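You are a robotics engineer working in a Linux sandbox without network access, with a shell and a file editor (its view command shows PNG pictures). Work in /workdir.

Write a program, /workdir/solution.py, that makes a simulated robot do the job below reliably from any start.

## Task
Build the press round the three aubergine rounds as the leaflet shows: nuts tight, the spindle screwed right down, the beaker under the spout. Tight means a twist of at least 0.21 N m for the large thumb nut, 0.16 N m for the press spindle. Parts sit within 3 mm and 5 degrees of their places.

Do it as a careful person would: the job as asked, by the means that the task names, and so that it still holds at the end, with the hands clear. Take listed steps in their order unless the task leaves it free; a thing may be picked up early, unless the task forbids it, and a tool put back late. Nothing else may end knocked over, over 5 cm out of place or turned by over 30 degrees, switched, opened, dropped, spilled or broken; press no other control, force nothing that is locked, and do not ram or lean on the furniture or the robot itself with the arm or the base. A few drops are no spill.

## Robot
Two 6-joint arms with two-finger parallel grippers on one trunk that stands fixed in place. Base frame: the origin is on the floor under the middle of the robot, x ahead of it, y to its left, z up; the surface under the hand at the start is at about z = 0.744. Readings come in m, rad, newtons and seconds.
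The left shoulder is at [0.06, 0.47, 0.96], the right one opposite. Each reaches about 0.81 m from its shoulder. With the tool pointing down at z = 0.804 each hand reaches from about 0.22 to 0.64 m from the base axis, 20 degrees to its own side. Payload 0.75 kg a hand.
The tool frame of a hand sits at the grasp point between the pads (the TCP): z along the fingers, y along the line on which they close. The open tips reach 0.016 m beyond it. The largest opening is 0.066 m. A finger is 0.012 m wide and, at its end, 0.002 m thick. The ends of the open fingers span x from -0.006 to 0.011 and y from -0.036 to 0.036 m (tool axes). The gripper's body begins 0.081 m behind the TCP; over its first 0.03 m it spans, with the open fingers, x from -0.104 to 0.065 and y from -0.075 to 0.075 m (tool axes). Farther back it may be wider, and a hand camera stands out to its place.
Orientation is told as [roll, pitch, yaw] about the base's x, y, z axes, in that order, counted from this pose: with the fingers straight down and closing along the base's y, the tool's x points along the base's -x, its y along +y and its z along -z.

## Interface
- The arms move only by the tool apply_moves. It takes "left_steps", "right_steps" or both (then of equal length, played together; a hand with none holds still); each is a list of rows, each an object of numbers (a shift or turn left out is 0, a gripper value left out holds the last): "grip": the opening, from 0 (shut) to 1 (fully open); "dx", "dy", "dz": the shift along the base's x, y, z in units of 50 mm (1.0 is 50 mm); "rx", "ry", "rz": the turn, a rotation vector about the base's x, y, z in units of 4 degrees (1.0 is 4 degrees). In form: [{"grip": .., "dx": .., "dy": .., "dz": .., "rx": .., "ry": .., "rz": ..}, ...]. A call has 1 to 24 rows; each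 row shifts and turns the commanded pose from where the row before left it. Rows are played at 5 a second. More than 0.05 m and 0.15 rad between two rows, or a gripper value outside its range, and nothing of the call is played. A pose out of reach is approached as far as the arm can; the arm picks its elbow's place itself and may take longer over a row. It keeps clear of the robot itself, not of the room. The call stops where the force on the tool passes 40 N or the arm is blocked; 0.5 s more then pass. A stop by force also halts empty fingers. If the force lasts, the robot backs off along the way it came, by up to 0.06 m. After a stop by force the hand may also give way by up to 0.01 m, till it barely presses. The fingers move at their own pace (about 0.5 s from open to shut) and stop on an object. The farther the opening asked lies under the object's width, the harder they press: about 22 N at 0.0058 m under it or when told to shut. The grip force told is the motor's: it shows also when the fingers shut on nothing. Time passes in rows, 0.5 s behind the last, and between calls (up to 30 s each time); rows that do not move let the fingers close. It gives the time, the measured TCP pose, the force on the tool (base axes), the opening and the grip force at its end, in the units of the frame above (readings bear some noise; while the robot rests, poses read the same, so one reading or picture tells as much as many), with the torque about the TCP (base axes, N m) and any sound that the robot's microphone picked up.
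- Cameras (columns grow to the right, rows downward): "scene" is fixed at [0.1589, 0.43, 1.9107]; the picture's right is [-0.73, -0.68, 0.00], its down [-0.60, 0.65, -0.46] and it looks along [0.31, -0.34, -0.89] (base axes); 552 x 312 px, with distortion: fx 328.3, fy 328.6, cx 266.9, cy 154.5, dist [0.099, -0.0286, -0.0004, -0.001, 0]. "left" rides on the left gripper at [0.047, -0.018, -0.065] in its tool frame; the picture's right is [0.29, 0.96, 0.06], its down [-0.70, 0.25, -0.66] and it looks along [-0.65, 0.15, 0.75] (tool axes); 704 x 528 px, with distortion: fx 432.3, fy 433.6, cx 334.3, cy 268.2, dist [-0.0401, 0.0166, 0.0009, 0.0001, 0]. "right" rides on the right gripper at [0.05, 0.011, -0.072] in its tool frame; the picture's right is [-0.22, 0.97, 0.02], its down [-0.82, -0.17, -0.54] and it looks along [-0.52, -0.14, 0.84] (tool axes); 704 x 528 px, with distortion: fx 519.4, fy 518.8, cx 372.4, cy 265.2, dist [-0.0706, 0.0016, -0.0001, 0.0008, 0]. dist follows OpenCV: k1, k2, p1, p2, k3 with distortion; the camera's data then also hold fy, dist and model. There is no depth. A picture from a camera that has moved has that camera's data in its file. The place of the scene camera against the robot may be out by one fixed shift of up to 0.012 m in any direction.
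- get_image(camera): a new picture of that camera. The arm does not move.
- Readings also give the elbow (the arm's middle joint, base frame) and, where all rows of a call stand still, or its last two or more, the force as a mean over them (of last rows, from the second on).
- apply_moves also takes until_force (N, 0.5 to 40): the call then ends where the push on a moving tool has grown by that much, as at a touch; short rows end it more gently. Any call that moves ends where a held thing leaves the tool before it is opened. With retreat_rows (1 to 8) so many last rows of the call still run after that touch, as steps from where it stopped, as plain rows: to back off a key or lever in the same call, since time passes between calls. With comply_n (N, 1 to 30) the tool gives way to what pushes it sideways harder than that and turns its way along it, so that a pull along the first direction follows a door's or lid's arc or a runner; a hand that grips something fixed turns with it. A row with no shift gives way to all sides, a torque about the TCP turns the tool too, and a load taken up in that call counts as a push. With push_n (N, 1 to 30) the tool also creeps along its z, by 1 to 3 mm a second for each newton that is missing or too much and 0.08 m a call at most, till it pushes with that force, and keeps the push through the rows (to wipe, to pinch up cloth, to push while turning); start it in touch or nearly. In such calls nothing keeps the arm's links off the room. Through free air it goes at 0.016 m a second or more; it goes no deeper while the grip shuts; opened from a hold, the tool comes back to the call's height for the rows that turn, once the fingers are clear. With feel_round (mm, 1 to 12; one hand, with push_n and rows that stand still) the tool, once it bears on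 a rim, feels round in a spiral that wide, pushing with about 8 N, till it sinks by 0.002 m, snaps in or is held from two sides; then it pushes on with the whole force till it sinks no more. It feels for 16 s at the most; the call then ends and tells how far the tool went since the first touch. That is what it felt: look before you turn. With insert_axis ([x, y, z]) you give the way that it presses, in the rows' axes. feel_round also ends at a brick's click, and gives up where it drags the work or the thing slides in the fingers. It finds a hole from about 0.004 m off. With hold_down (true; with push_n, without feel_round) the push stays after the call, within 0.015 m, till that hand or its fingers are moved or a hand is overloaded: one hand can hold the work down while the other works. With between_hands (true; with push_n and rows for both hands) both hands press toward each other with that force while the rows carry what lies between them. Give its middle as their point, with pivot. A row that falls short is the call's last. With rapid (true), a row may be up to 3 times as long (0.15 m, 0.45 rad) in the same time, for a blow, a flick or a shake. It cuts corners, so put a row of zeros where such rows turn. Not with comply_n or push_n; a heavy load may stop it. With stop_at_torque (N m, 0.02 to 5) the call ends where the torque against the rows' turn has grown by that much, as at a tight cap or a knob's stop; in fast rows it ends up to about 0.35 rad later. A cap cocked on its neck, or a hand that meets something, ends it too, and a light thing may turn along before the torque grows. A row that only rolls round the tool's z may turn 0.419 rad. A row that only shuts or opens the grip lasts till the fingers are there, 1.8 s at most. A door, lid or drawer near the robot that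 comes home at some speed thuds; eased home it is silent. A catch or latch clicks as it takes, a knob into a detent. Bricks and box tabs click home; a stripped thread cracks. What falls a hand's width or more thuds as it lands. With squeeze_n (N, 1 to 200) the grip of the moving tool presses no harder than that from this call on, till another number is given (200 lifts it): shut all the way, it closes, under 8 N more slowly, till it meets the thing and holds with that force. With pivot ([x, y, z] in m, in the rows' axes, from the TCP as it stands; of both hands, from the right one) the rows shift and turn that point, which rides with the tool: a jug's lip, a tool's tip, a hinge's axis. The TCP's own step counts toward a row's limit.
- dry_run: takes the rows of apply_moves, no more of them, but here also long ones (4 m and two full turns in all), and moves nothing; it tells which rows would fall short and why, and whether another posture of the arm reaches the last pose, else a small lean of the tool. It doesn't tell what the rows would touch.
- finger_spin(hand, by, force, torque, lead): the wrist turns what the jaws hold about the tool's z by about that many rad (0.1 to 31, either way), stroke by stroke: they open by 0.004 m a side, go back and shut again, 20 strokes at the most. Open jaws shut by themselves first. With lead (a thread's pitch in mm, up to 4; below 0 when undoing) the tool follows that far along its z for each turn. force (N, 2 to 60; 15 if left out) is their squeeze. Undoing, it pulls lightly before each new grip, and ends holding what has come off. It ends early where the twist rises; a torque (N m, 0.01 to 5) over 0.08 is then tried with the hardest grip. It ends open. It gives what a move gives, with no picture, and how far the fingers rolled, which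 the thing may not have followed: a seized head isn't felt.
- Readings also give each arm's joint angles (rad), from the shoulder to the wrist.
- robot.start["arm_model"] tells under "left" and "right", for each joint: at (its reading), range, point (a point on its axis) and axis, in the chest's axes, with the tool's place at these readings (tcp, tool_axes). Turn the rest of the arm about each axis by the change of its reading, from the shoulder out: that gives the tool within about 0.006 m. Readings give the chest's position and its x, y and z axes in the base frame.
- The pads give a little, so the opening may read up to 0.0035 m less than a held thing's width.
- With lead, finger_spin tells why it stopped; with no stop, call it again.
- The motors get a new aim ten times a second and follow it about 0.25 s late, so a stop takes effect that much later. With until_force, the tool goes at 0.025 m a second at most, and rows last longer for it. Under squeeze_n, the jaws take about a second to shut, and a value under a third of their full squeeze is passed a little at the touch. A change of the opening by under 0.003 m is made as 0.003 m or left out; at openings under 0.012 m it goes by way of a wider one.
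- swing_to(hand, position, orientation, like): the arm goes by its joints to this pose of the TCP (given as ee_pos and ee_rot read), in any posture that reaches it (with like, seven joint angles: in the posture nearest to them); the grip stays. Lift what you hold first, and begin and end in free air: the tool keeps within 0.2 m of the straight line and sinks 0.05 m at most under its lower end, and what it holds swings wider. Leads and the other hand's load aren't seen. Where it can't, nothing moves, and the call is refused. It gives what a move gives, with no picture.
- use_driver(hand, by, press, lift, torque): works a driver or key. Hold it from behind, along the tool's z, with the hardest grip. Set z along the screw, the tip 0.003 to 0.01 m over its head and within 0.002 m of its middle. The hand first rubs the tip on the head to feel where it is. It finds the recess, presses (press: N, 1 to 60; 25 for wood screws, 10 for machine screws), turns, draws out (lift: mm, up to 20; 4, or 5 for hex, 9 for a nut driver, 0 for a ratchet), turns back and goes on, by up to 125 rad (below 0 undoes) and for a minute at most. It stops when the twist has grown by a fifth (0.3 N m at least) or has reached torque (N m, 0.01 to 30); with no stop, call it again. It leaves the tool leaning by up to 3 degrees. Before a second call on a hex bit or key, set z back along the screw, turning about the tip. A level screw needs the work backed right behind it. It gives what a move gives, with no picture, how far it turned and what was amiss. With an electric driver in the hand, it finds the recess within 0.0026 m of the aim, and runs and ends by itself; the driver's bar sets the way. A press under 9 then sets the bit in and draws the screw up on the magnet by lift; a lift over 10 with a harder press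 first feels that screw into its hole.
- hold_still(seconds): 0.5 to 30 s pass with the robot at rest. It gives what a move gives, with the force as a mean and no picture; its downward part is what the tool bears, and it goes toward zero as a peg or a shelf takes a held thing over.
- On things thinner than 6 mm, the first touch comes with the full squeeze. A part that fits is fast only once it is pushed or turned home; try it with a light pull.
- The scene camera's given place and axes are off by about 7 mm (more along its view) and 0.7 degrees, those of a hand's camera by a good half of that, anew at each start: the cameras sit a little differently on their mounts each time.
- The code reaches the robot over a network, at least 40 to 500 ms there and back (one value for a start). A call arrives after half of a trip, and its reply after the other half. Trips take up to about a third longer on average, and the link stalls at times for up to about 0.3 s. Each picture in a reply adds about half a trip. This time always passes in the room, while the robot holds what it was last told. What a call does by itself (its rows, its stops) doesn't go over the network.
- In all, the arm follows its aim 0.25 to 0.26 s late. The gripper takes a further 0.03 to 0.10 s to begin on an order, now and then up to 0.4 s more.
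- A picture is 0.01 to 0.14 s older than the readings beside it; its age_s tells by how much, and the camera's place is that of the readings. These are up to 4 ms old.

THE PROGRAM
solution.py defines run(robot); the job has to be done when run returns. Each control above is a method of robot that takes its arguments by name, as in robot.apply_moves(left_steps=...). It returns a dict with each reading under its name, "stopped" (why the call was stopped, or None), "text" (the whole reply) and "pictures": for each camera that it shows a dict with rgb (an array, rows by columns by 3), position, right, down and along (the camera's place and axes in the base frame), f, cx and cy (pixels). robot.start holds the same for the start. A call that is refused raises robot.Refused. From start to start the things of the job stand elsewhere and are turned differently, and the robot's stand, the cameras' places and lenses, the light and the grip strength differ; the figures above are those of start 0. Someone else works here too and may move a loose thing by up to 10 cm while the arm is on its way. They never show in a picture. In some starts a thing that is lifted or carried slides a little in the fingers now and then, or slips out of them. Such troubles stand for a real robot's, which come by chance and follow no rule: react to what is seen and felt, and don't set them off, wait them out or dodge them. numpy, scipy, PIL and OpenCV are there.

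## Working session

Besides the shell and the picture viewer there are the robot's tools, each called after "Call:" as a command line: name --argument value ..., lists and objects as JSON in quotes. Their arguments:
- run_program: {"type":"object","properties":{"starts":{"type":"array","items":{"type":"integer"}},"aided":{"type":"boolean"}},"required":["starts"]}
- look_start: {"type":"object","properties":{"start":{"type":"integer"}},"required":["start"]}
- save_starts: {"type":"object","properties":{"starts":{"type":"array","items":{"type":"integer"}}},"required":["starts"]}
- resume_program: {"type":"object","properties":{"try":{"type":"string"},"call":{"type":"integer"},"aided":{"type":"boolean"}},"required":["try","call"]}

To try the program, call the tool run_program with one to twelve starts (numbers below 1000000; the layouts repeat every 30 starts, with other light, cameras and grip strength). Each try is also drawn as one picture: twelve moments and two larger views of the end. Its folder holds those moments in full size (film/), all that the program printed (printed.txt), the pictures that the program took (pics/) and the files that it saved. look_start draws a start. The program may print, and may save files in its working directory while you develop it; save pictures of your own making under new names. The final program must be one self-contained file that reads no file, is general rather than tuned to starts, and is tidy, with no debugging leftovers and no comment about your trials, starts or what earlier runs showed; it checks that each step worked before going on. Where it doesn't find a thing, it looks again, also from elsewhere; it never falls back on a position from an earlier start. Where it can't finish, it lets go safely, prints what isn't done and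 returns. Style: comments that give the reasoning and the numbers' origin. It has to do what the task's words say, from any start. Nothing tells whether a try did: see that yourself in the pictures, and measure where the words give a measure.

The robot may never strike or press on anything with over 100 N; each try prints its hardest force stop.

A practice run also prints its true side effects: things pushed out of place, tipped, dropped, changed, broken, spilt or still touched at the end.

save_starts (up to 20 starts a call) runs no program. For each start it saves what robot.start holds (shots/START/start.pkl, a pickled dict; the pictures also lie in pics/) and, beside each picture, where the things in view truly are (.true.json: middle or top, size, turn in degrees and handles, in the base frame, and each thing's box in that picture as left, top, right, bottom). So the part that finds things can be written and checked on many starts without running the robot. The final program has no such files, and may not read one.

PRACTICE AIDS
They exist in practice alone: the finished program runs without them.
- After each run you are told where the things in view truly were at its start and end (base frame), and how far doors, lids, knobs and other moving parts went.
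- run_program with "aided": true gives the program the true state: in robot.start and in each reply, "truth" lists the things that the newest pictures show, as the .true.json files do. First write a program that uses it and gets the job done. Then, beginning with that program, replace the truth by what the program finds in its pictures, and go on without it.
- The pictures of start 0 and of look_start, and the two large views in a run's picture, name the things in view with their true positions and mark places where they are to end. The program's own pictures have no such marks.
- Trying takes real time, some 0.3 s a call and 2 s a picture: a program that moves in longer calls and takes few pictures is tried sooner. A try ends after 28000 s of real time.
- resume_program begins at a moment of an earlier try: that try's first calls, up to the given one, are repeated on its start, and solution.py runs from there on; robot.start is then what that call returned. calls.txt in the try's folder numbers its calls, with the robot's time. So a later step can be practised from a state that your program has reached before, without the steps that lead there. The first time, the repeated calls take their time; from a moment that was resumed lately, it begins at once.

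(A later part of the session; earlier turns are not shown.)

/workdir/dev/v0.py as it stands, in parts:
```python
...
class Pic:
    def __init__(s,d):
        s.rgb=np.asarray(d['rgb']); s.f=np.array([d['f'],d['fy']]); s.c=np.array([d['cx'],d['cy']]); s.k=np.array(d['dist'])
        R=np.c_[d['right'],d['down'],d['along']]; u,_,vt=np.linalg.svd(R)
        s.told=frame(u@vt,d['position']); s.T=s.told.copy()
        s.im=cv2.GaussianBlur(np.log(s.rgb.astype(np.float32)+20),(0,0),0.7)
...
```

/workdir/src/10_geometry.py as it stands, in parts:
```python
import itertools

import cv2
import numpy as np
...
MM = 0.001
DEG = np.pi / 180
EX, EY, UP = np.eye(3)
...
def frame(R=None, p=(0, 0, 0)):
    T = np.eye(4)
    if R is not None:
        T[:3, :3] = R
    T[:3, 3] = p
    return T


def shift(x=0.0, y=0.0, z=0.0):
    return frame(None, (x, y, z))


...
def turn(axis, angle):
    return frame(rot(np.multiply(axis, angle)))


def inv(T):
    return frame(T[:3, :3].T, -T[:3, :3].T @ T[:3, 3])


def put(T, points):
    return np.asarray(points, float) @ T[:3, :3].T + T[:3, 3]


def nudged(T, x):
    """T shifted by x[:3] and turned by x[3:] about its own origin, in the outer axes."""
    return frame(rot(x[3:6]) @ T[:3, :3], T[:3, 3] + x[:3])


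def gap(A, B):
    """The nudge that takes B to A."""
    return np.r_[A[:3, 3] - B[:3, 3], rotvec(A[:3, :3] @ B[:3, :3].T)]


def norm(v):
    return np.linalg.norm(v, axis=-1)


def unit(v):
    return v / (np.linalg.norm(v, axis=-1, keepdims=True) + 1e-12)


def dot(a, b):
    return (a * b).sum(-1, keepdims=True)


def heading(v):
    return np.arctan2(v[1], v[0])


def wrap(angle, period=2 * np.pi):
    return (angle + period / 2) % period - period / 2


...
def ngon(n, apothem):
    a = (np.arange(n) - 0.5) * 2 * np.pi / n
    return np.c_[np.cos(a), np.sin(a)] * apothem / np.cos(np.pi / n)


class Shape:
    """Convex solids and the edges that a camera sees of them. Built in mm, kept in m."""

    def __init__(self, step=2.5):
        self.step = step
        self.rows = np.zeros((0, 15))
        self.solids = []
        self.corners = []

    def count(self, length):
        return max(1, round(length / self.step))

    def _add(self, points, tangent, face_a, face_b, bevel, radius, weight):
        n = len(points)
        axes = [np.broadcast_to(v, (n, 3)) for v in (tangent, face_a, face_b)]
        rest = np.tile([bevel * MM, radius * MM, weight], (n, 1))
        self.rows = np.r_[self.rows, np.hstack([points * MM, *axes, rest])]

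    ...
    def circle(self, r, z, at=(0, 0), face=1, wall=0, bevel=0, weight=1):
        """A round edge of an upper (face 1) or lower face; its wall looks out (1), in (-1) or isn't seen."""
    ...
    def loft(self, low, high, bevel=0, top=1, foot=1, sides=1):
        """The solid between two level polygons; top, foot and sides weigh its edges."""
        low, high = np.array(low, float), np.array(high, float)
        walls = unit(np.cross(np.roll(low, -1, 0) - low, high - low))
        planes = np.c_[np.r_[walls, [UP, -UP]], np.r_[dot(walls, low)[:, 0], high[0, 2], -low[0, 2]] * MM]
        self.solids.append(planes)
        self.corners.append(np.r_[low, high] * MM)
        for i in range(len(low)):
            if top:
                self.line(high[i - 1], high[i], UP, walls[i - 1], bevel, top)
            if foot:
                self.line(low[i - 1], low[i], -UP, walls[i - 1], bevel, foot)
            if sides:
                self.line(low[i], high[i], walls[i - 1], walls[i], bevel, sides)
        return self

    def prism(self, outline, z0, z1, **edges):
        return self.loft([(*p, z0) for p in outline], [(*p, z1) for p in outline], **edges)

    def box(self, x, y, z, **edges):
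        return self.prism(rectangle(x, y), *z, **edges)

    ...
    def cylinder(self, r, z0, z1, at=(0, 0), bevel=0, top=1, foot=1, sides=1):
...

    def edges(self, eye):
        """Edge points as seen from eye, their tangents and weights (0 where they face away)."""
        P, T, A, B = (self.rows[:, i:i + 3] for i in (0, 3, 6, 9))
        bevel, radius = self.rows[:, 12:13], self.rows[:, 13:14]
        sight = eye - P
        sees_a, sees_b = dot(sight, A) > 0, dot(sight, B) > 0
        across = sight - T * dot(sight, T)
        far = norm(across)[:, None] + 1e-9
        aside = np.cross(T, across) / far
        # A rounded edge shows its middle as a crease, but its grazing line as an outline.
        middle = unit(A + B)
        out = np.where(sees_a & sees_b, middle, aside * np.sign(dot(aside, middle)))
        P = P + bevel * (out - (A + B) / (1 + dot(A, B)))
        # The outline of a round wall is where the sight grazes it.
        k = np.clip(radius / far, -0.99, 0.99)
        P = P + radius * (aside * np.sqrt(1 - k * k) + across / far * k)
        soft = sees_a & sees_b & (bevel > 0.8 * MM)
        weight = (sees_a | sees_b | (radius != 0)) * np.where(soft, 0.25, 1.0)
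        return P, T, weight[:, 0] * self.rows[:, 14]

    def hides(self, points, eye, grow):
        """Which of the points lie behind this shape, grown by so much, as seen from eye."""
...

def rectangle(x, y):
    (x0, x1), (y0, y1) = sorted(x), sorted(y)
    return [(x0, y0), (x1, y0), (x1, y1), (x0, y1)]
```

View /workdir/tmp/a.png

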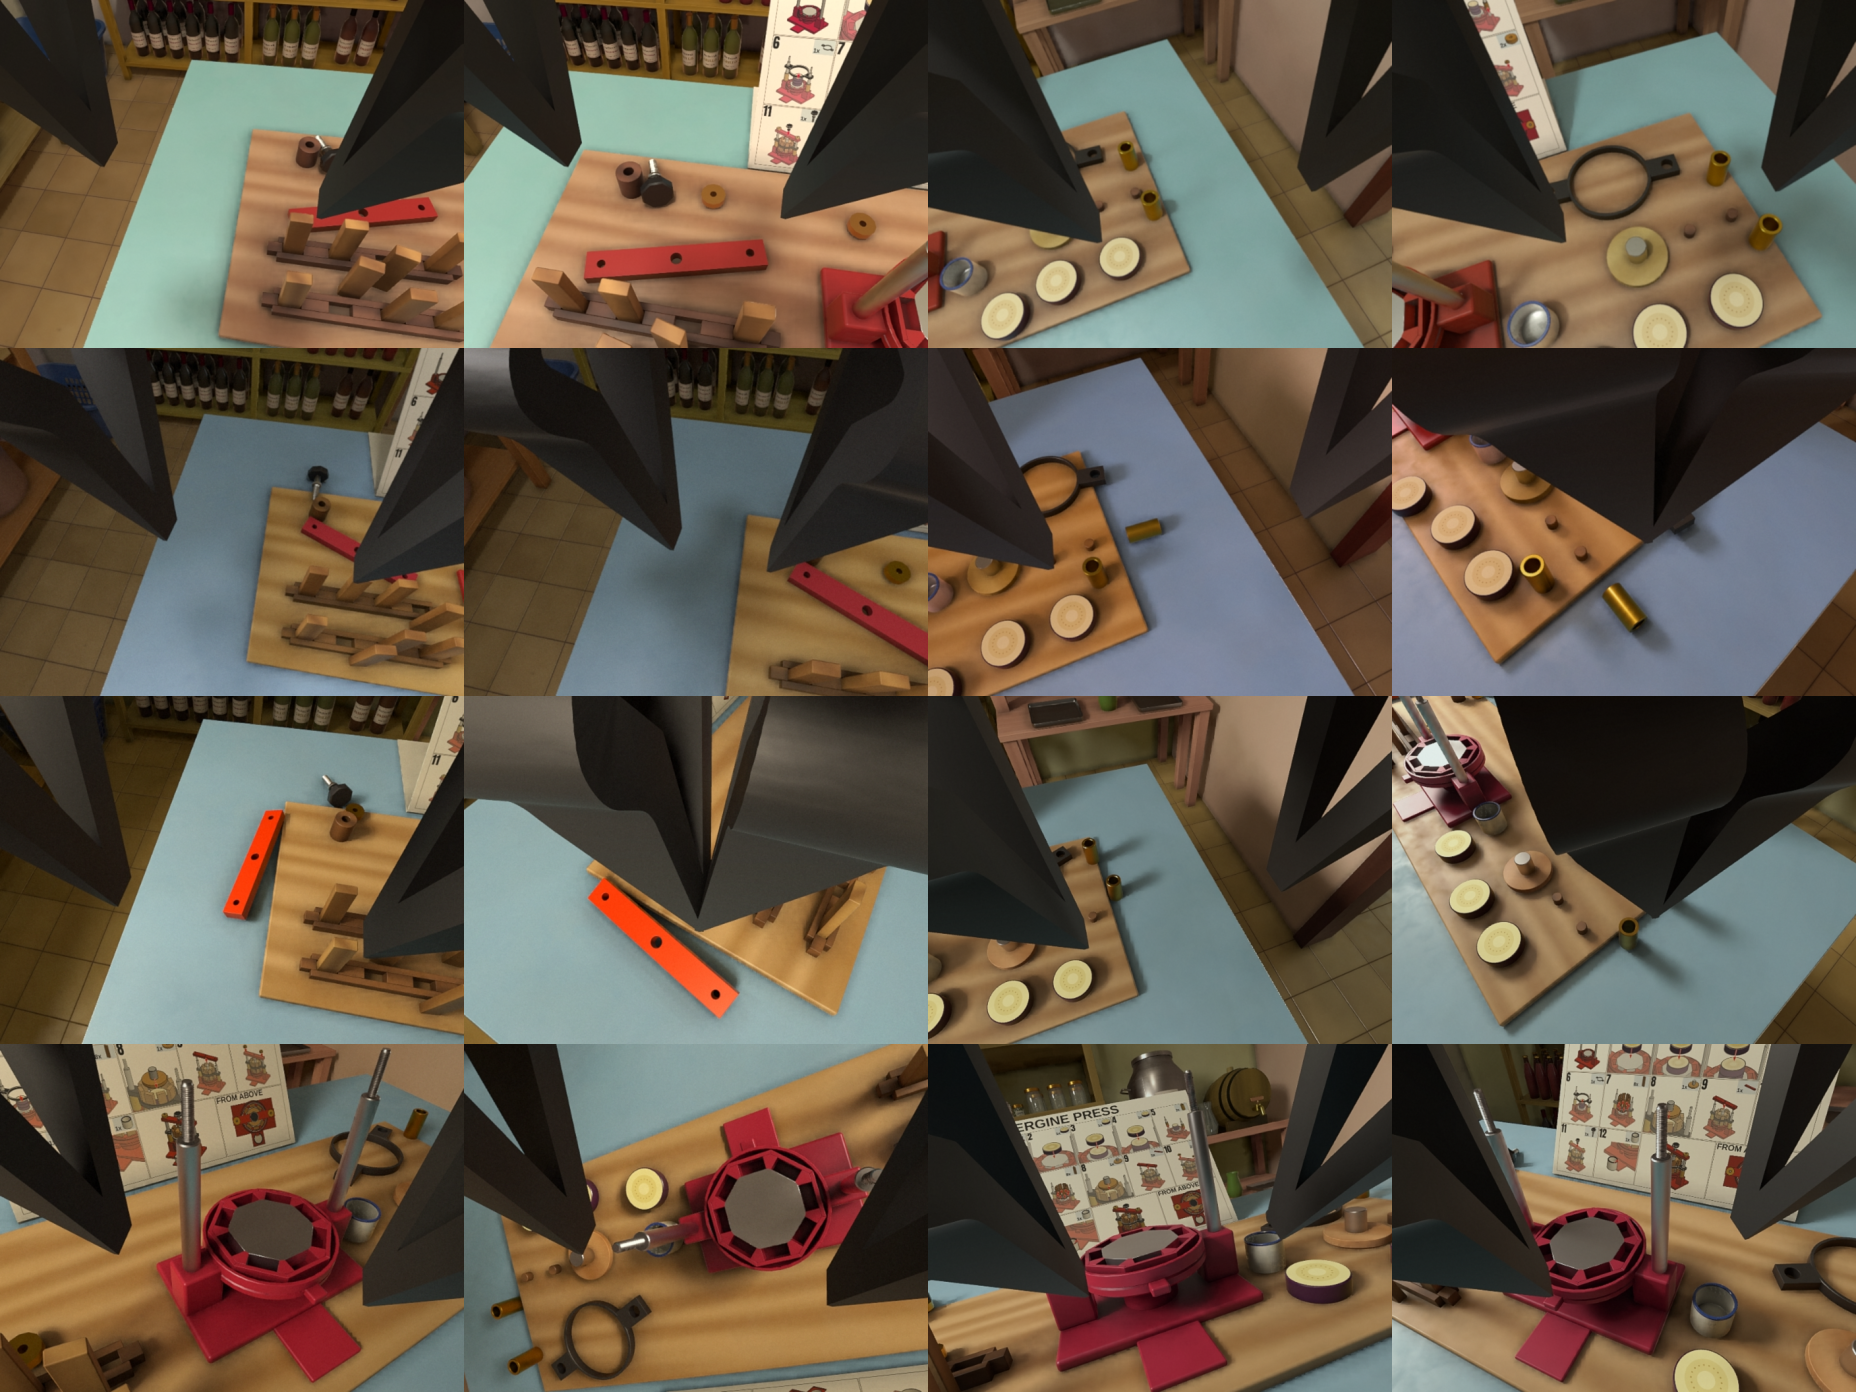

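```bash
cd /workdir; python - <<'E'
s=open('src/10_geometry.py').read()
s=s.replace('''    def __init__(self, step=2.5):
        self.step = step
''','''    def __init__(self, scale=1.0, step=2.5):
        self.mm = scale * MM
        self.step = step
''').replace('[bevel * MM, radius * MM, weight]','[bevel * self.mm, radius * self.mm, weight]').replace('np.hstack([points * MM,','np.hstack([points * self.mm,').replace('''        planes = np.c_[np.r_[walls, [UP, -UP]], np.r_[dot(walls, low)[:, 0], high[0, 2], -low[0, 2]] * MM]
        self.solids.append(planes)
        self.corners.append(np.r_[low, high] * MM)''','''        offsets = np.r_[dot(walls, low)[:, 0], high[0, 2], -low[0, 2]]
        self.solids.append(np.c_[np.r_[walls, [UP, -UP]], offsets * self.mm])
        self.corners.append(np.r_[low, high] * self.mm)''')
s=s.replace('''    def edges(self, eye):''','''    def join(self, other, T, weight=1.0):
        R = T[:3, :3]
        rows = other.rows.copy()
        rows[:, :12] = (rows[:, :12].reshape(-1, 3) @ R.T).reshape(-1, 12)
        rows[:, :3] += T[:3, 3]
        rows[:, 14] *= weight
        self.rows = np.r_[self.rows, rows[rows[:, 14] > 0]]
        for planes, corners in zip(other.solids, other.corners):
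            normals = planes[:, :3] @ R.T
            self.solids.append(np.c_[normals, planes[:, 3] + normals @ T[:3, 3]])
            self.corners.append(put(T, corners))
        return self

    def edges(self, eye):''')
i=s.index('def rectangle'); rect=s[i:]; s=s[:i].rstrip()+'\n'
s=s.replace('class Shape:',rect.rstrip()+'\n\n\nclass Shape:')
s=s.replace('import itertools\n','import itertools\nfrom functools import cached_property\n')
open('src/10_geometry.py','w').write(s)
E
cat > src/30_vision.py <<'E'
# ---------------------------------------------------------------- pictures

WAYS = 8                    # edges are sorted into so many directions
SPREADS = (7, 3, 1)         # px by which an edge may miss, from the rough search to the fine one
UNSEEN = 0.2                # what an edge scores where the camera can't tell


class Picture:
    def __init__(self, data):
        self.rgb = np.asarray(data["rgb"], np.uint8)
        self.focal = np.array([data["f"], data.get("fy", data["f"])])
        self.centre = np.array([data["cx"], data["cy"]])
        self.dist = np.array(data.get("dist", np.zeros(5)), float)
        u, _, vt = np.linalg.svd(np.c_[data["right"], data["down"], data["along"]])
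        self.T = frame(u @ vt, data["position"])
        self.free = np.pad(np.ones(np.subtract(self.rgb.shape[:2], 6), np.uint8), 3)

    @property
    def eye(self):
        return self.T[:3, 3]

    def pixels(self, points):
        Q = (points - self.eye) @ self.T[:3, :3]
        depth = np.maximum(Q[..., 2], 1 * MM)
        x, y = Q[..., 0] / depth, Q[..., 1] / depth
        k1, k2, p1, p2, _ = self.dist
        r2 = x * x + y * y
        near = r2 < 1.6         # the lens formula only holds in and near the picture
        r2 = np.minimum(r2, 1.6)
        gain = 1 + k1 * r2 + k2 * r2 * r2 + 2 * (p1 * y + p2 * x) * near
        return np.stack([x * gain + p2 * r2, y * gain + p1 * r2], -1) * self.focal + self.centre

    def pixel_rates(self, points, origin):
        """How the points' pixels move as they are nudged about origin: n x 6 x 2."""
        moves = np.concatenate([np.broadcast_to(np.eye(3), (len(points), 3, 3)),
                                np.cross(np.eye(3), (points - origin)[:, None])], 1)
        return (self.pixels(points[:, None] + 1e-6 * moves) - self.pixels(points)[:, None]) / 1e-6

    def cells(self, pixels):
        rows, columns = self.free.shape
        return (np.clip(pixels[..., 1] + 0.5, 0, rows - 1).astype(np.int32),
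                np.clip(pixels[..., 0] + 0.5, 0, columns - 1).astype(np.int32))

    def shows(self, points):
        return self.free[self.cells(self.pixels(points))] > 0

    def cover(self, shape, T):
        """Mark what the shape hides as unusable."""
        for corners in shape.corners:
            P = put(T, corners)
            P = np.concatenate([P + (P[:, None] - P) * k for k in np.linspace(0, 0.5, 6)]).reshape(-1, 3)
            hull = cv2.convexHull(np.clip(self.pixels(P), -9000, 9000).astype(np.int32))
            cv2.fillConvexPoly(self.free, hull, 0)
            cv2.polylines(self.free, [hull], True, 0, 9)

    @cached_property
    def smooth(self):
        return cv2.GaussianBlur(self.rgb.astype(np.float32), (0, 0), 0.7)

    @cached_property
    def slopes(self):
        """Size and direction of the colour's change at each pixel."""
        gx, gy = (cv2.Sobel(self.smooth, -1, *order, scale=1 / 8) for order in ((1, 0), (0, 1)))
        add = np.ones((1, 3), np.float32)
        a = cv2.GaussianBlur(cv2.transform(gx * gx - gy * gy, add), (0, 0), 0.7)
        b = cv2.GaussianBlur(cv2.transform(2 * gx * gy, add), (0, 0), 0.7)
        return np.sqrt(np.hypot(a, b)), np.arctan2(b, a) / 2

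    @cached_property
    def grain(self):
        """The slope that noise alone gives: most of a picture is plain."""
        return max(0.5, float(np.percentile(self.slopes[0][::4, ::4], 40)))

    @cached_property
    def edge_maps(self):
        """For each spread and direction: how clear an edge there is near each pixel, of 255."""
        size, angle = self.slopes
        y, x = np.indices(size.shape, np.float32)
        clear = 255 * self.free * size ** 2 / (size ** 2 + (3.5 * self.grain) ** 2)
        for way in (1, -1):
            clear *= size >= cv2.remap(size, x + way * np.cos(angle), y + way * np.sin(angle), cv2.INTER_LINEAR)
        at = clear > 40
        thin = np.zeros((WAYS, *size.shape), np.uint8)
        for k in range(WAYS):
            thin[k][at] = clear[at] * np.clip(2 - 1.7 * abs(wrap(angle[at] * WAYS / np.pi - k, WAYS)), 0, 1)
        maps = []
        for spread in SPREADS:
            disc = cv2.getStructuringElement(cv2.MORPH_ELLIPSE, (2 * spread + 1,) * 2)
            wide = np.array([cv2.GaussianBlur(cv2.dilate(m, disc), (0, 0), 0.2 + 0.45 * spread) for m in thin])
            # In clutter, edges run every way and prove little.
            clutter = (wide.sum(0, np.uint16) // (2 * WAYS)).astype(np.uint8)
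            maps.append(np.where(self.free, wide - np.minimum(wide, clutter), np.uint8(255 * UNSEEN)))
        return maps

    def nearest_edges(self, pixels, normals, reach):
        """For each pixel: how far along its normal the likeliest edge lies, and how clear it is."""
        steps = np.arange(-reach - 2, reach + 3)
        line = (pixels[:, None] + normals[:, None] * steps[:, None]).astype(np.float32)
        along = np.float32(normals[:, None, ::-1] * [1, -1])
        colours = sum(cv2.remap(self.smooth, line + along * k, None, cv2.INTER_LINEAR) for k in (-2, 0, 2)) / 3
        slope = norm(colours[:, 2:] - colours[:, :-2]) / 2 / self.grain
        slope *= cv2.remap(self.free, line[:, 1:-1], None, cv2.INTER_NEAREST)
        a, b, c = slope[:, :-2], slope[:, 1:-1], slope[:, 2:]
        offsets = steps[2:-2] + np.clip((a - c) / (2 * a - 4 * b + 2 * c - 1e-6), -0.5, 0.5)
        clear = ((b > a) & (b >= c) & (a * c > 0) & (b > 2)) * b / (b + 6)
        best = np.arange(len(pixels)), (clear * np.exp(-(offsets / reach) ** 2)).argmax(1)
        return offsets[best], clear[best]


class Outline:
    """The edges of a body that a picture should show, if the body is where it is thought to be."""

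    def __init__(self, picture, body, others=()):
        eye = put(inv(body.T), picture.eye)
        P, T, weight = body.shape.edges(eye)
        points = put(body.T, P)
        seen = np.flatnonzero((weight > 0) & picture.shows(points))
        lifted = P[seen] + unit(eye - P[seen]) * 2 * body.shape.rows[seen, 12:13]
        seen = seen[~body.shape.hides(lifted, eye, -0.8 * MM)]
        for other in others:
            if other is not body and len(seen):
                there = inv(other.T)
                seen = seen[~other.shape.hides(put(there, points[seen]), put(there, picture.eye), 0.3 * MM)]
        self.picture = picture
        self.points, self.weight = points[seen], weight[seen]
        self.share = self.weight.sum() / (weight.sum() + 1e-9)
        self.pixels = picture.pixels(self.points)
        along = picture.pixels(self.points + T[seen] @ body.T[:3, :3].T * body.shape.step * MM) - self.pixels
        self.normals = unit(along)[:, ::-1] * [1, -1]
        # Points that crowd within a few pixels tell the same thing.
        self.weight = self.weight * np.minimum(norm(along) / 4, 1)
        self.ways = np.round(heading(self.normals.T) * WAYS / np.pi).astype(int) % WAYS

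    def scores(self, pixels, level):
        clear = self.picture.edge_maps[level][(self.ways, *self.picture.cells(pixels))]
        return clear @ self.weight / 255

    def thin_out(self, most):
        keep = slice(None, None, len(self.points) // most + 1)
        self.points, self.weight = self.points[keep], self.weight[keep] * keep.step
        self.pixels, self.normals, self.ways = self.pixels[keep], self.normals[keep], self.ways[keep]
        return self


def doubt(shifts, turns, R=None):
    """A root of a pose's covariance, from mm and degrees along and about the axes R."""
    sizes = np.r_[np.broadcast_to(shifts, 3) * MM, np.broadcast_to(turns, 3) * DEG]
    return np.kron(np.eye(2), np.eye(3) if R is None else R[:3, :3]) * sizes


def agreement(pictures, body, others=()):
    """How well the pictures show the body's edges (0 to 1), and from how many points that is judged."""
    outlines = [Outline(picture, body, others) for picture in pictures]
    count = sum(o.weight.sum() for o in outlines)
    return sum(o.scores(o.pixels, -1) for o in outlines) / (count + 3), count


def search(pictures, body, spread, others=(), tries=1500):
    """Move the body to the pose within its doubt whose edges show best: many tries, of which the best breed."""
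    outlines = [Outline(picture, body, others).thin_out(260) for picture in pictures]
    count = sum(o.weight.sum() for o in outlines)
    if count < 5:
        return
    rates = [np.einsum("nkp,kj->jnp", o.picture.pixel_rates(o.points, body.T[:3, 3]), spread).reshape(6, -1)
             for o in outlines]
    stacked = np.hstack(rates)
    moved = 2 * stacked @ stacked.T / stacked.shape[1]
    random = np.random.default_rng(0)
    x = random.normal(size=(tries, 6))
    for level, px in ((0, 4), (0, 3), (1, 2), (1, 1.3), (1, 0.8), (2, 0.5), (2, 0.3)):
        score = sum(o.scores(np.float32(x @ J).reshape(len(x), -1, 2) + np.float32(o.pixels), level)
                    for o, J in zip(outlines, rates)) / count
        best = x[np.argsort(0.004 * (x * x).sum(1) - score)[:tries // 40]]
        step = np.linalg.cholesky(np.linalg.inv(3 * moved / px ** 2 + 6 * np.eye(6)))
        x = np.r_[best, np.repeat(best, 12, 0) + random.normal(size=(12 * len(best), 6)) @ step.T]
    body.T = nudged(body.T, spread @ best[0])


def refine(pictures, bodies, priors, others=(), reaches=(5, 4, 3, 2, 2)):
    """Fit edges by least squares. priors maps each picture or body that may move to (pose, doubt).

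    Returns the information that the pictures gave, six rows for each of them.
    """
    slot = {mover: slice(6 * i, 6 * i + 6) for i, mover in enumerate(priors)}
    size = 6 * len(slot)
    for reach in reaches:
        J, offsets, weights = np.zeros((0, size)), np.zeros(0), np.zeros(0)
        for picture, body in itertools.product(pictures, bodies):
            outline = Outline(picture, body, [*bodies, *others])
            if len(outline.points):
                offset, clear = picture.nearest_edges(outline.pixels, outline.normals, reach)
                rows = np.zeros((len(offset), size))
                for mover, sign in ((body, 1), (picture, -1)):
                    if mover in slot:
                        rates = picture.pixel_rates(outline.points, mover.T[:3, 3])
                        rows[:, slot[mover]] = sign * np.einsum("nkp,np->nk", rates, outline.normals)
                J, offsets, weights = np.r_[J, rows], np.r_[offsets, offset], np.r_[weights, clear * outline.weight]
        stiff, pull = np.zeros((size, size)), np.zeros(size)
        for mover, (T, spread) in priors.items():
            at = slot[mover]
            stiff[at, at] = np.linalg.inv(spread @ spread.T)
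            pull[at] = stiff[at, at] @ gap(T, mover.T)
        x = np.zeros(size)
        for tolerance in (0.6 * reach, 0.45 * reach, 0.45 * reach):
            trust = weights / (1 + ((offsets - J @ x) / tolerance) ** 2) ** 2
            information = J.T @ (J * trust[:, None])
            x = np.linalg.solve(information + stiff, J.T @ (trust * offsets) + pull)
        for mover in priors:
            mover.T = nudged(mover.T, x[slot[mover]])
    return information
E
cat > src/20_shapes.py <<'E'
# ---------------------------------------------------------------- the things
# Sizes are in mm, measured in pictures of a full-size kit; all parts of a kit share one scale.

class Body:
    def __init__(self, shape, T):
        self.shape, self.T = shape, T


POST_Y, POST_TOP, STUD_TOP = 85, 186.3, 224.3
BLOCK_TOP, FLOOR = 64, 70


def base_shape(scale):
    shape = Shape(scale, 3)
    shape.box((-62, 62), (-100.5, 100.5), (0, 10), bevel=2)
    shape.box((-119, -58), (-29.7, 29.7), (0, 4), bevel=1)
    shape.cylinder(25, 10, 45.5, top=0, foot=0.3, sides=0.3)
    shape.cylinder(66, 45.5, 66, bevel=1)
    shape.prism(ngon(8, 56.7), 66, FLOOR, foot=0, sides=0)
    shape.box((-78, -64), (-7.8, 7.8), (46, 54), bevel=1.5)
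    for k in range(8):
        slot = put(turn(UP, k * np.pi / 4), [(*p, FLOOR) for p in rectangle((39.4, 52.7), (-13.6, 13.6))])
        for i in range(4):
            shape.line(slot[i - 1], slot[i])
    for side in (1, -1):
        shape.box((-15.4, 15.4), (side * 65, side * 100), (10, BLOCK_TOP), bevel=2, foot=0.2)
        shape.cylinder(7.9, BLOCK_TOP, POST_TOP, (0, side * POST_Y), bevel=1)
        shape.cylinder(3.7, POST_TOP, STUD_TOP, (0, side * POST_Y), bevel=1, foot=0)
    return shape
E
cat > dev/d.py <<'E'
# dev: load all of src into this namespace, plus drawing and shape fitting helpers
import glob,pickle,json,sys,time,os
for _f in sorted(glob.glob('/workdir/src/*.py')): exec(compile(open(_f).read(),_f,'exec'))
np.set_printoptions(precision=4,suppress=True,linewidth=200)
if os.path.exists('tmp/a.png'): os.remove('tmp/a.png')
def toolpose(r,h): return frame(Rotation.from_euler('xyz',r[h+'_ee_rot']).as_matrix()@np.diag([-1.,1,-1]),r[h+'_ee_pos'])
def draw(pic,bodies,z=2,pad=30,others=(),flip=True,text=None):
    im=cv2.resize(pic.rgb[...,::-1],None,fx=z,fy=z,interpolation=cv2.INTER_CUBIC); us=[np.zeros((0,2))]
    im=(255*(im/255.)**.75).astype(np.uint8)
    for b in bodies:
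        o=Outline(pic,b,[*bodies,*others]); us.append(o.pixels)
        if not len(o.pixels): continue
        off,w=pic.nearest_edges(o.pixels,o.normals,3)
        for p,of,ww in zip(o.pixels,off,w): cv2.circle(im,tuple(np.round(((p+.5)*z-.5)*8).astype(int)),6,(0,255,0) if ww>0 and abs(of)<1 else (255,100,0),-1,cv2.LINE_AA,3)
    u=np.vstack(us)
    if pad and len(u):
        a=np.maximum(u.min(0)-pad,0).astype(int)*z; b=(u.max(0)+pad).astype(int)*z; im=im[a[1]:b[1],a[0]:b[0]]
    im=im[::-1,::-1].copy() if flip else im
    return im
def mosaic(ims,cols,w,h,name='tmp/a.png',texts=None):
    o=np.zeros(((len(ims)+cols-1)//cols*h,cols*w,3),np.uint8)
    for k,i in enumerate(ims):
        z=min(w/i.shape[1],h/i.shape[0]); i=cv2.resize(i,(int(i.shape[1]*z),int(i.shape[0]*z)),interpolation=cv2.INTER_AREA if z<1 else cv2.INTER_CUBIC)
        if texts: cv2.putText(i,str(texts[k]),(3,13),0,.45,(0,255,255),1,cv2.LINE_AA)
        o[k//cols*h:k//cols*h+i.shape[0],k%cols*w:k%cols*w+i.shape[1]]=i
    cv2.imwrite(name,o)
_count=Shape.count
def shapefit(build,par,views,reaches,fixed=(),sig=3.,quiet=False):
    """views: (picture, body, prior T, doubt, build args, others); shape parameters (mm) are shared"""
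    from types import SimpleNamespace as NS
    names=[k for k in par if k not in fixed]; p0=dict(par); m=len(names)
    for K in reaches:
        cache={}
        def shapes(args):
            if args not in cache:
                rec=[]; Shape.count=lambda s,l:(rec.append(_count(s,l)),rec[-1])[1]
                out=[build(NS(**par),*args)]
                for k in names:
                    it=iter(rec); Shape.count=lambda s,l:next(it)
                    out.append(build(NS(**{**par,k:par[k]+.01}),*args))
                Shape.count=_count; cache[args]=out
            return cache[args]
        H=np.eye(m)/sig**2; g=np.array([p0[k]-par[k] for k in names])/sig**2; back=[]; good=[]
        for pic,b,T0,sp,args,others in views:
            sh=shapes(args); b.shape=sh[0]; o=Outline(pic,b,others)
            if len(o.points)<5: continue
            eye=put(inv(b.T),pic.eye); P=put(b.T,sh[0].edges(eye)[0])
            from scipy.spatial import cKDTree
            idx=cKDTree(P).query(o.points)[1]
            off,w=pic.nearest_edges(o.pixels,o.normals,K); good.append(np.mean((w>0)&(abs(off)<1)))
            w=w*o.weight/(1+(off/(K*.4))**2)**2
            A=np.array([((pic.pixels(put(b.T,a.edges(eye)[0][idx]))-o.pixels)*o.normals).sum(1)/.01 for a in sh[1:]]).reshape(m,len(idx)).T
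            A[abs(A)>60]=0
            B=np.einsum('nkp,np->nk',pic.pixel_rates(o.points,b.T[:3,3]),o.normals)
            S=np.linalg.inv(sp@sp.T); Hb=np.linalg.inv(B.T@(B*w[:,None])+S); gb=B.T@(w*off)+S@gap(T0,b.T); C=A.T@(B*w[:,None])
            H+=A.T@(A*w[:,None])-C@Hb@C.T; g+=A.T@(w*off)-C@Hb@gb; back.append((b,Hb,gb,C))
        x=np.linalg.solve(H,g) if m else np.zeros(0)
        for j,k in enumerate(names): par[k]+=x[j]
        for b,Hb,gb,C in back: b.T=nudged(b.T,Hb@(gb-C.T@x))
    if m and not quiet:
        sd=np.sqrt(np.diag(np.linalg.inv(H))); print(', '.join(f'{k}={par[k]:.2f}'+(f'(~{sd[j]:.1f})' if sd[j]>.25 else '') for j,k in enumerate(names)))
    return np.array(good)
E
cat > dev/f1.py <<'E'
exec(open('dev/d.py').read())
def fingers(p,op):
    f=Shape(1,1.0)
    sec=lambda z,a,b,c,d:[(a,c,z),(b,c,z),(b,d,z),(a,d,z)]
    f.loft(sec(-10,p.a1,p.b1,p.c1,p.d1),sec(p.z,p.a0,p.b0,p.c0,p.d0),foot=0)
    s=Shape(1,1.0); s.join(f,shift(y=op/2)); s.join(f,np.diag([1,-1,1,1.])@shift(y=op/2)); return s
par=dict(z=16,a0=-1,b0=6,c0=0,d0=2,a1=-10,b1=15,c1=.5,d1=12)
from types import SimpleNamespace as NS
views=[]
def add(pd,r,h):
    pic=Picture(pd); pic.T=inv(toolpose(r,h))@pic.T; op=r[h+'_opening']
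    b=Body(fingers(NS(**par),op),np.eye(4)); sp=doubt(3,.4)
    search([pic],b,sp)
    views.append((pic,b,np.eye(4),sp,(op,),()))
for s in range(0,30,2):
    r=pickle.load(open(f'shots/{s}/start.pkl','rb'))
    for h in('left','right'): add(r['pictures'][h],r,h)
for s in(2,3,9):
    for l in pickle.load(open(f'runs/006_start{s}/log.pkl','rb')):
        if l['cam']!='scene' and l['r'][l['cam']+'_opening']<.06: add(l['pic'],l['r'],l['cam'])
g=shapefit(fingers,par,views,[16]*5+[10]*5+[6]*5+[4]*5+[3]*5); print(g.round(2))
print(np.array([gap(v[1].T,np.eye(4)) for v in views]).mean(0),np.array([gap(v[1].T,np.eye(4)) for v in views]).std(0),[v[4] for v in views[-8:]])
mosaic([draw(v[0],[v[1]]) for v in views[:6]+views[-6:]],3,600,330)
E
time python dev/f1.py
```

```text
z=16.03(~0.5), a0=-0.66(~0.4), b0=9.55(~0.4), c0=-0.29, d0=-0.69, a1=-8.91(~0.5), b1=17.86(~0.4), c1=1.80, d1=2.18
[0.81 0.76 0.63 0.68 0.72 0.67 0.75 0.67 0.71 0.63 0.8  0.81 0.83 0.77 0.68 0.72 0.77 0.64 0.87 0.83 0.77 0.75 0.68 0.82 0.73 0.77 0.87 0.69 0.76 0.8  0.7  0.25 0.68 0.23 0.67 0.44 0.7  0.23 0.16
 0.24 0.32 0.24 0.29 0.71 0.42 0.93 0.32]
[ 0.0002  0.0002 -0.     -0.0001 -0.0003  0.0007] [0.0028 0.0022 0.0028 0.0059 0.0078 0.0116] [(0.0,), (0.0,), (0.0,), (0.0,), (0.033,), (0.0,), (0.033,), (0.0,)]
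real	0m9.925s
user	0m13.063s
sys	0m1.087s
```

View /workdir/tmp/a.png

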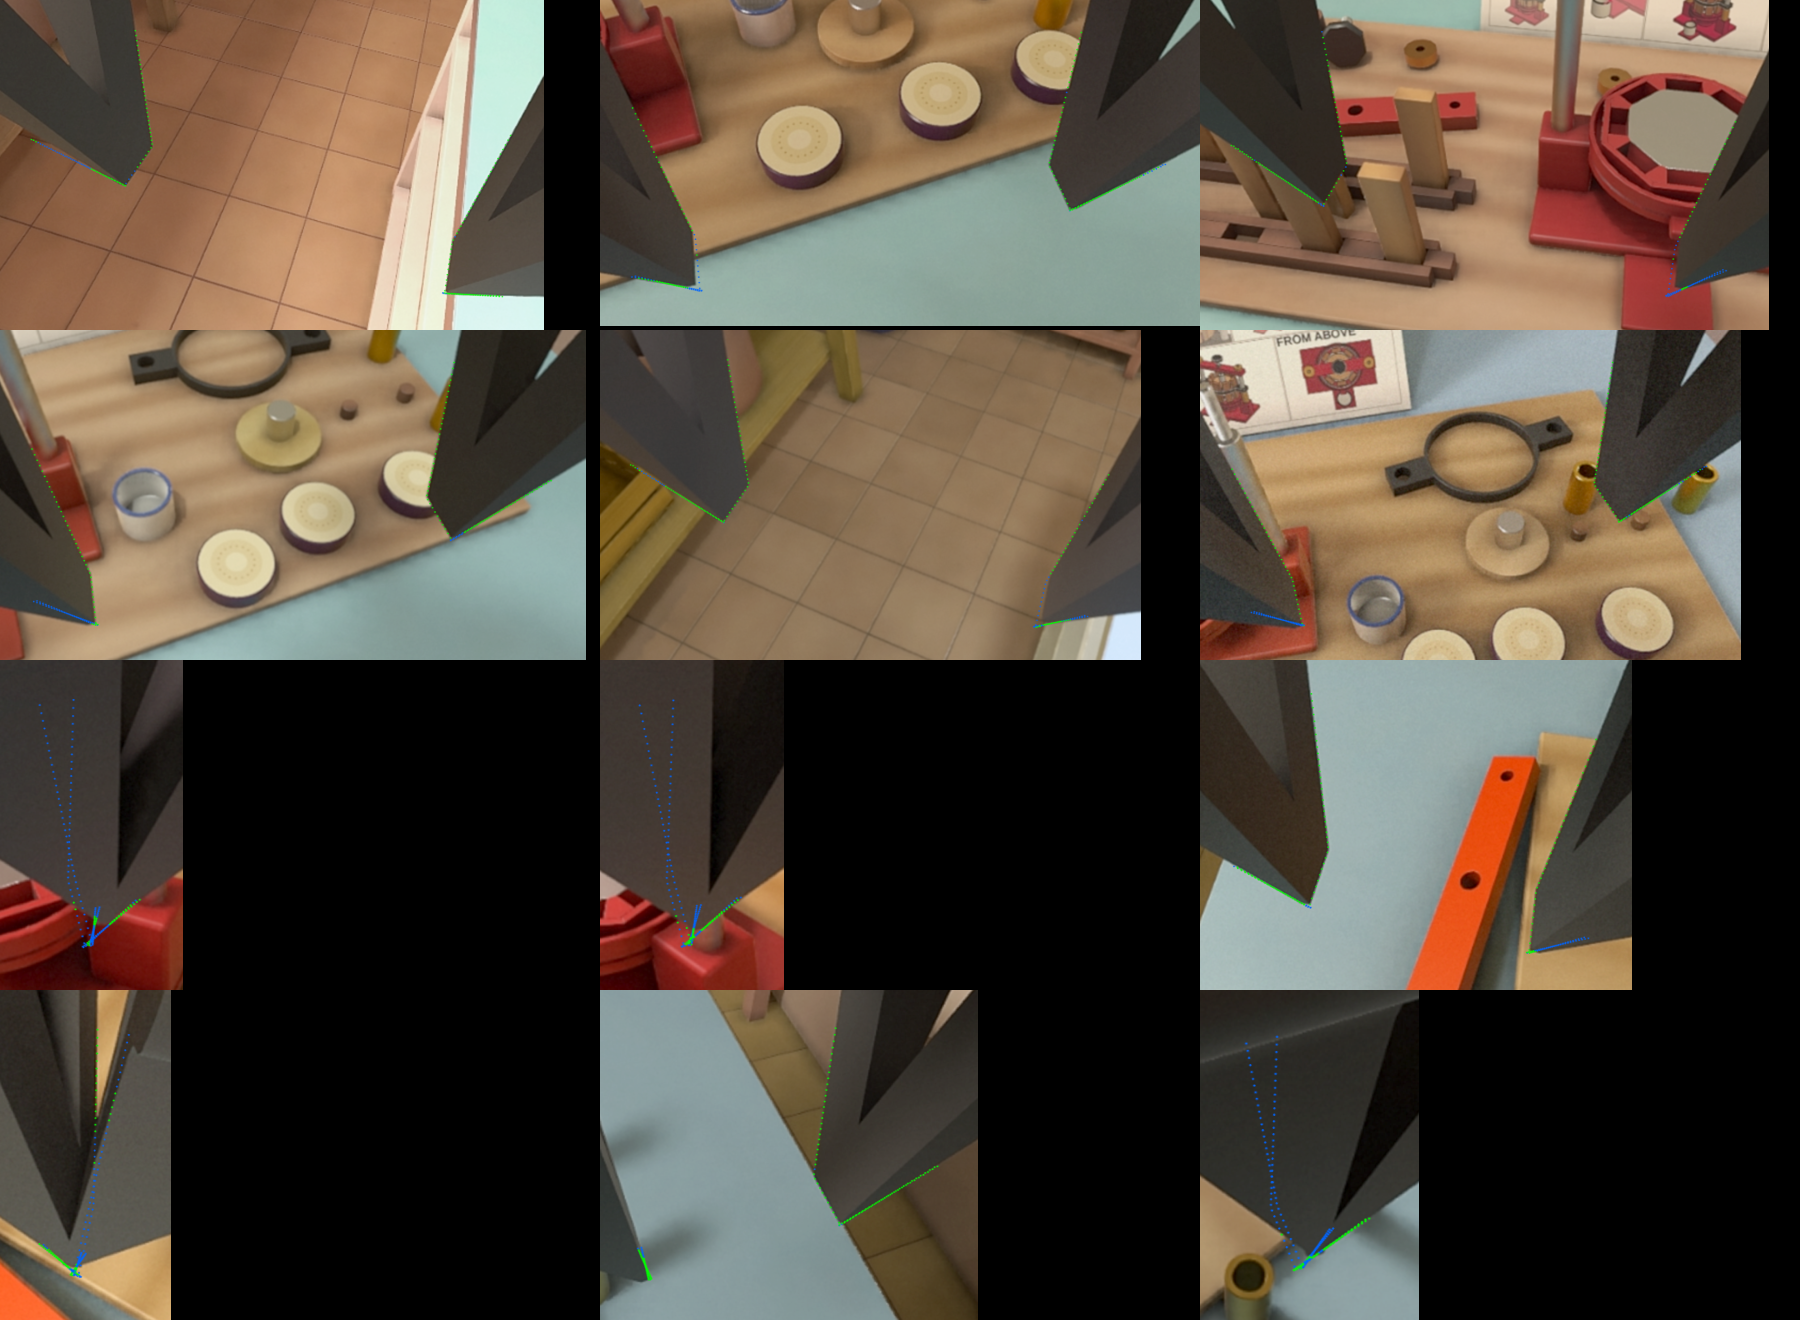

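```bash
cd /workdir; python - <<'E'
s=open('dev/f1.py').read()
s=s.replace('''    sec=lambda z,a,b,c,d:[(a,c,z),(b,c,z),(b,d,z),(a,d,z)]
    f.loft(sec(-10,p.a1,p.b1,p.c1,p.d1),sec(p.z,p.a0,p.b0,p.c0,p.d0),foot=0)''','''    A=(p.a0,p.c0,p.z); B=(p.b0,p.c0,p.zb)
    f.line(A,B); f.line(A,(p.a1,p.c1,-10)); f.line(B,(p.e1,p.d1,-10)); f.line(B,(p.b1,p.c1,-10),weight=.3)''')
s=s.replace('par=dict(z=16,a0=-1,b0=6,c0=0,d0=2,a1=-10,b1=15,c1=.5,d1=12)','par=dict(z=16,zb=16,a0=-.6,b0=8.8,c0=0,a1=-9,b1=18,c1=1.8,d1=11,e1=18)')
s=s.replace("g=shapefit(fingers,par,views,[16]*5+","shapefit(fingers,par,views,[16]*8)\nfor v in views: v[1].T=np.eye(4); search([v[0]],v[1],v[3]*1.3)\ng=shapefit(fingers,par,views,")
open('dev/f1.py','w').write(s)
E
time python dev/f1.py
```

```text
z=16.00(~3.0), zb=16.00(~3.0), a0=-0.60(~3.0), b0=8.80(~3.0), c0=0.00(~3.0), a1=-9.00(~3.0), b1=18.00(~3.0), c1=1.80(~3.0), d1=11.00(~3.0), e1=18.00(~3.0)
z=16.00(~3.0), zb=16.00(~3.0), a0=-0.60(~3.0), b0=8.80(~3.0), c0=0.00(~3.0), a1=-9.00(~3.0), b1=18.00(~3.0), c1=1.80(~3.0), d1=11.00(~3.0), e1=18.00(~3.0)
[]
[0. 0. 0. 0. 0. 0.] [0. 0. 0. 0. 0. 0.] [(0.0,), (0.0,), (0.0,), (0.0,), (0.033,), (0.0,), (0.033,), (0.0,)]
real	0m1.819s
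user	0m1.706s
sys	0m0.289s
```

View /workdir/tmp/a.png

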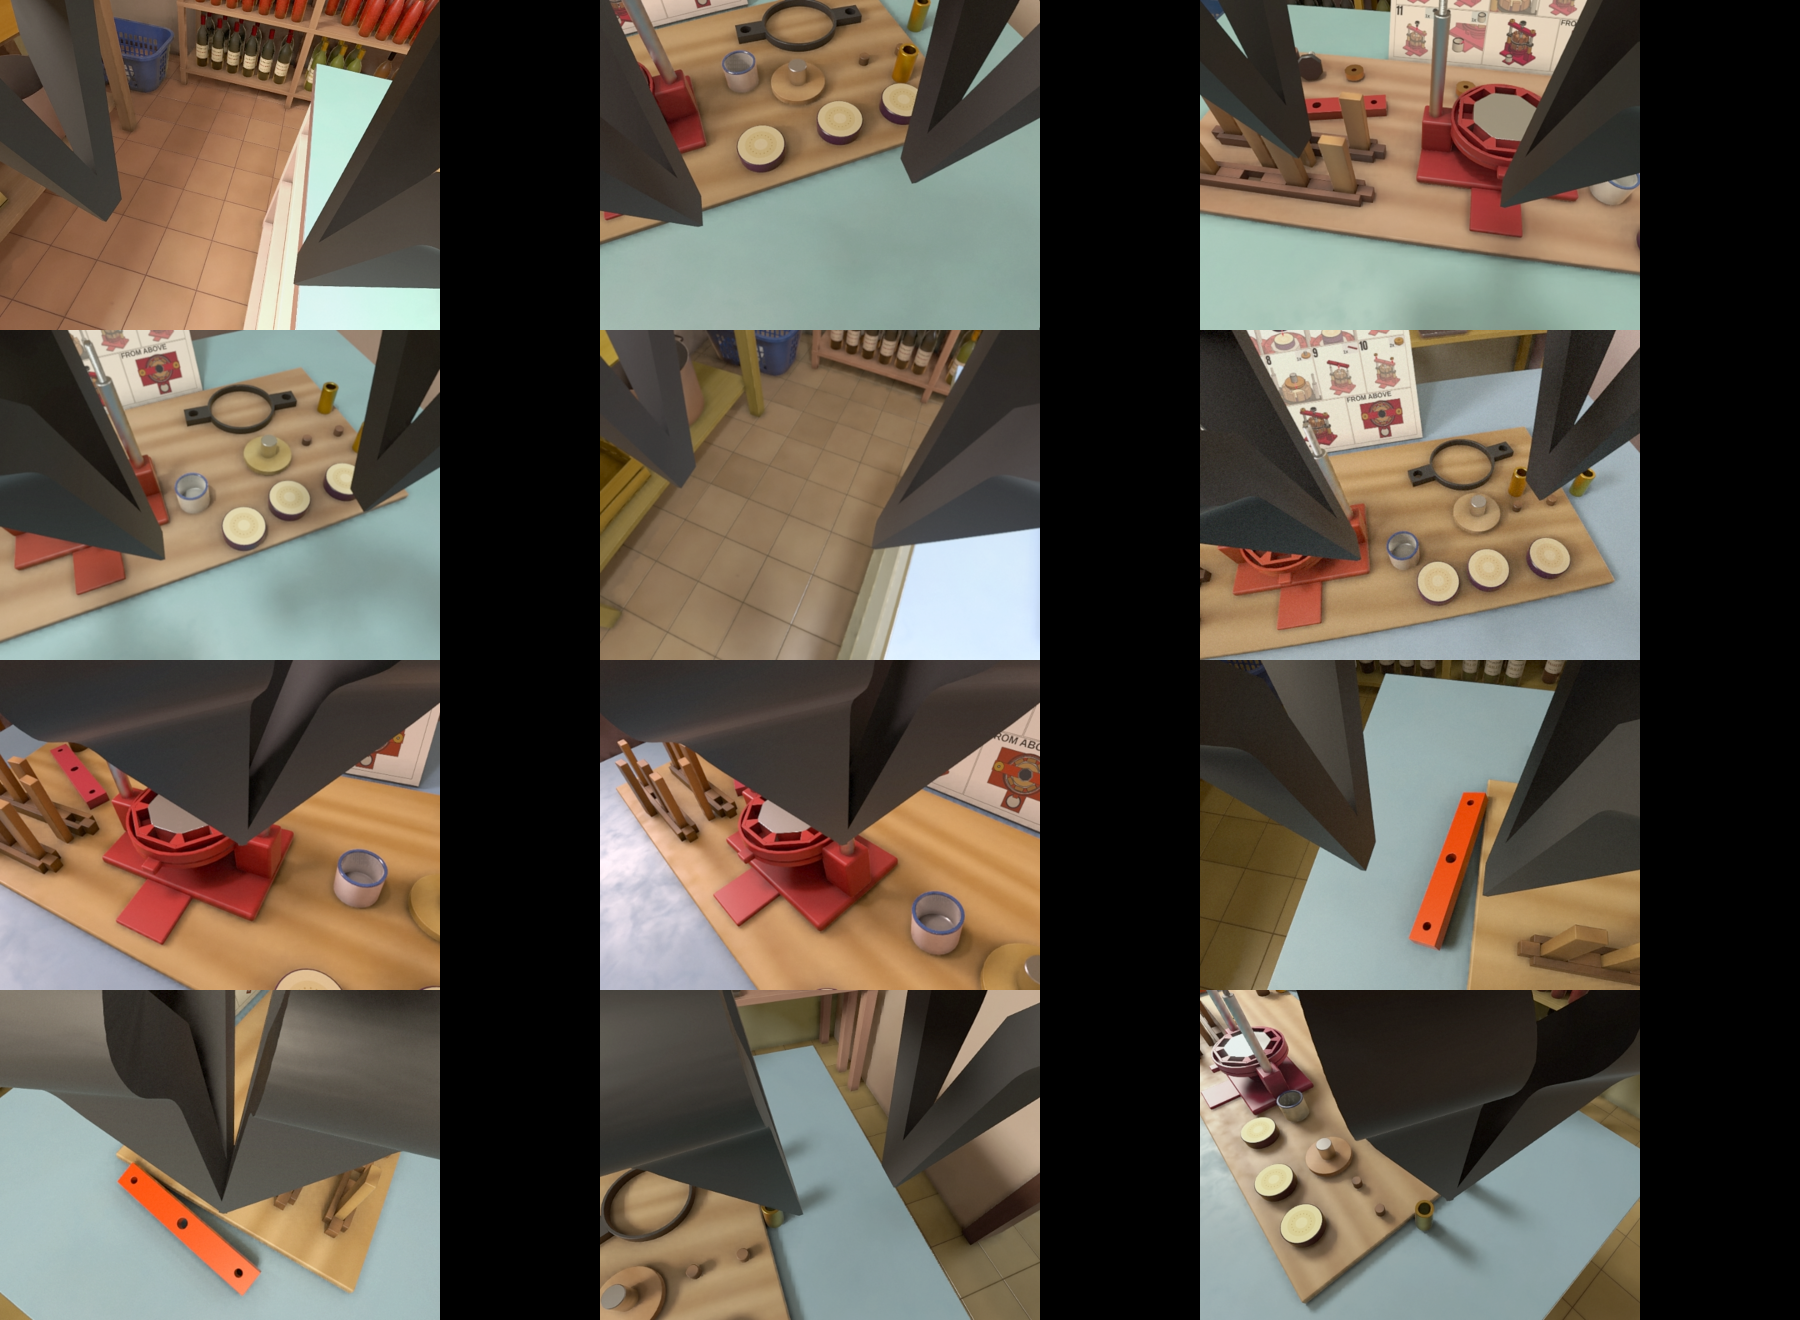

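```bash
cd /workdir; sed -i 's/f.line(A,B); f.line(A,(p.a1,p.c1,-10)); f.line(B,(p.e1,p.d1,-10)); f.line(B,(p.b1,p.c1,-10),weight=.3)/f.line(A,B,EX); f.line(A,(p.a1,p.c1,-10),EX); f.line((p.b0,p.d0,p.zb),(p.e1,p.d1,-10),EX); f.line(B,(p.b1,p.c1,-10),EX,weight=.3)/; s/c0=0,/c0=0,d0=.5,/; s/views\[:6\]+views\[-6:\]\],3,600,330/views[:3]+views[-5:-2]],3,480,270/' dev/f1.py; time python dev/f1.py
```

```text
z=16.60(~0.5), zb=16.40(~0.5), a0=-1.31(~0.4), b0=9.06(~0.4), c0=-0.35, d0=-0.46, a1=-6.84(~0.4), b1=18.38(~0.4), c1=0.37, d1=7.97, e1=15.71(~0.4)
z=13.40(~0.5), zb=13.38(~0.5), a0=-0.04(~0.4), b0=9.98(~0.4), c0=-0.78, d0=0.02, a1=-7.76(~0.5), b1=17.73(~0.4), c1=1.19, d1=10.23, e1=14.66(~0.4)
[0.82 0.78 0.83 0.78 0.76 0.8  0.87 0.74 0.73 0.78 0.81 0.8  0.85 0.85 0.58 0.88 0.87 0.83 0.88 0.87 0.79 0.85 0.72 0.79 0.84 0.86 0.82 0.81 0.78 0.75 0.72 0.28 0.77 0.42 0.71 0.31 0.8  0.24 0.26
 0.25 0.26 0.26 0.26 0.86 0.5  0.88 0.34]
[-0.     -0.0005 -0.0001  0.0008 -0.     -0.0019] [0.0031 0.0023 0.003  0.0042 0.003  0.0048] [(0.0,), (0.0,), (0.0,), (0.0,), (0.033,), (0.0,), (0.033,), (0.0,)]
real	0m9.557s
user	0m13.449s
sys	0m0.813s
```

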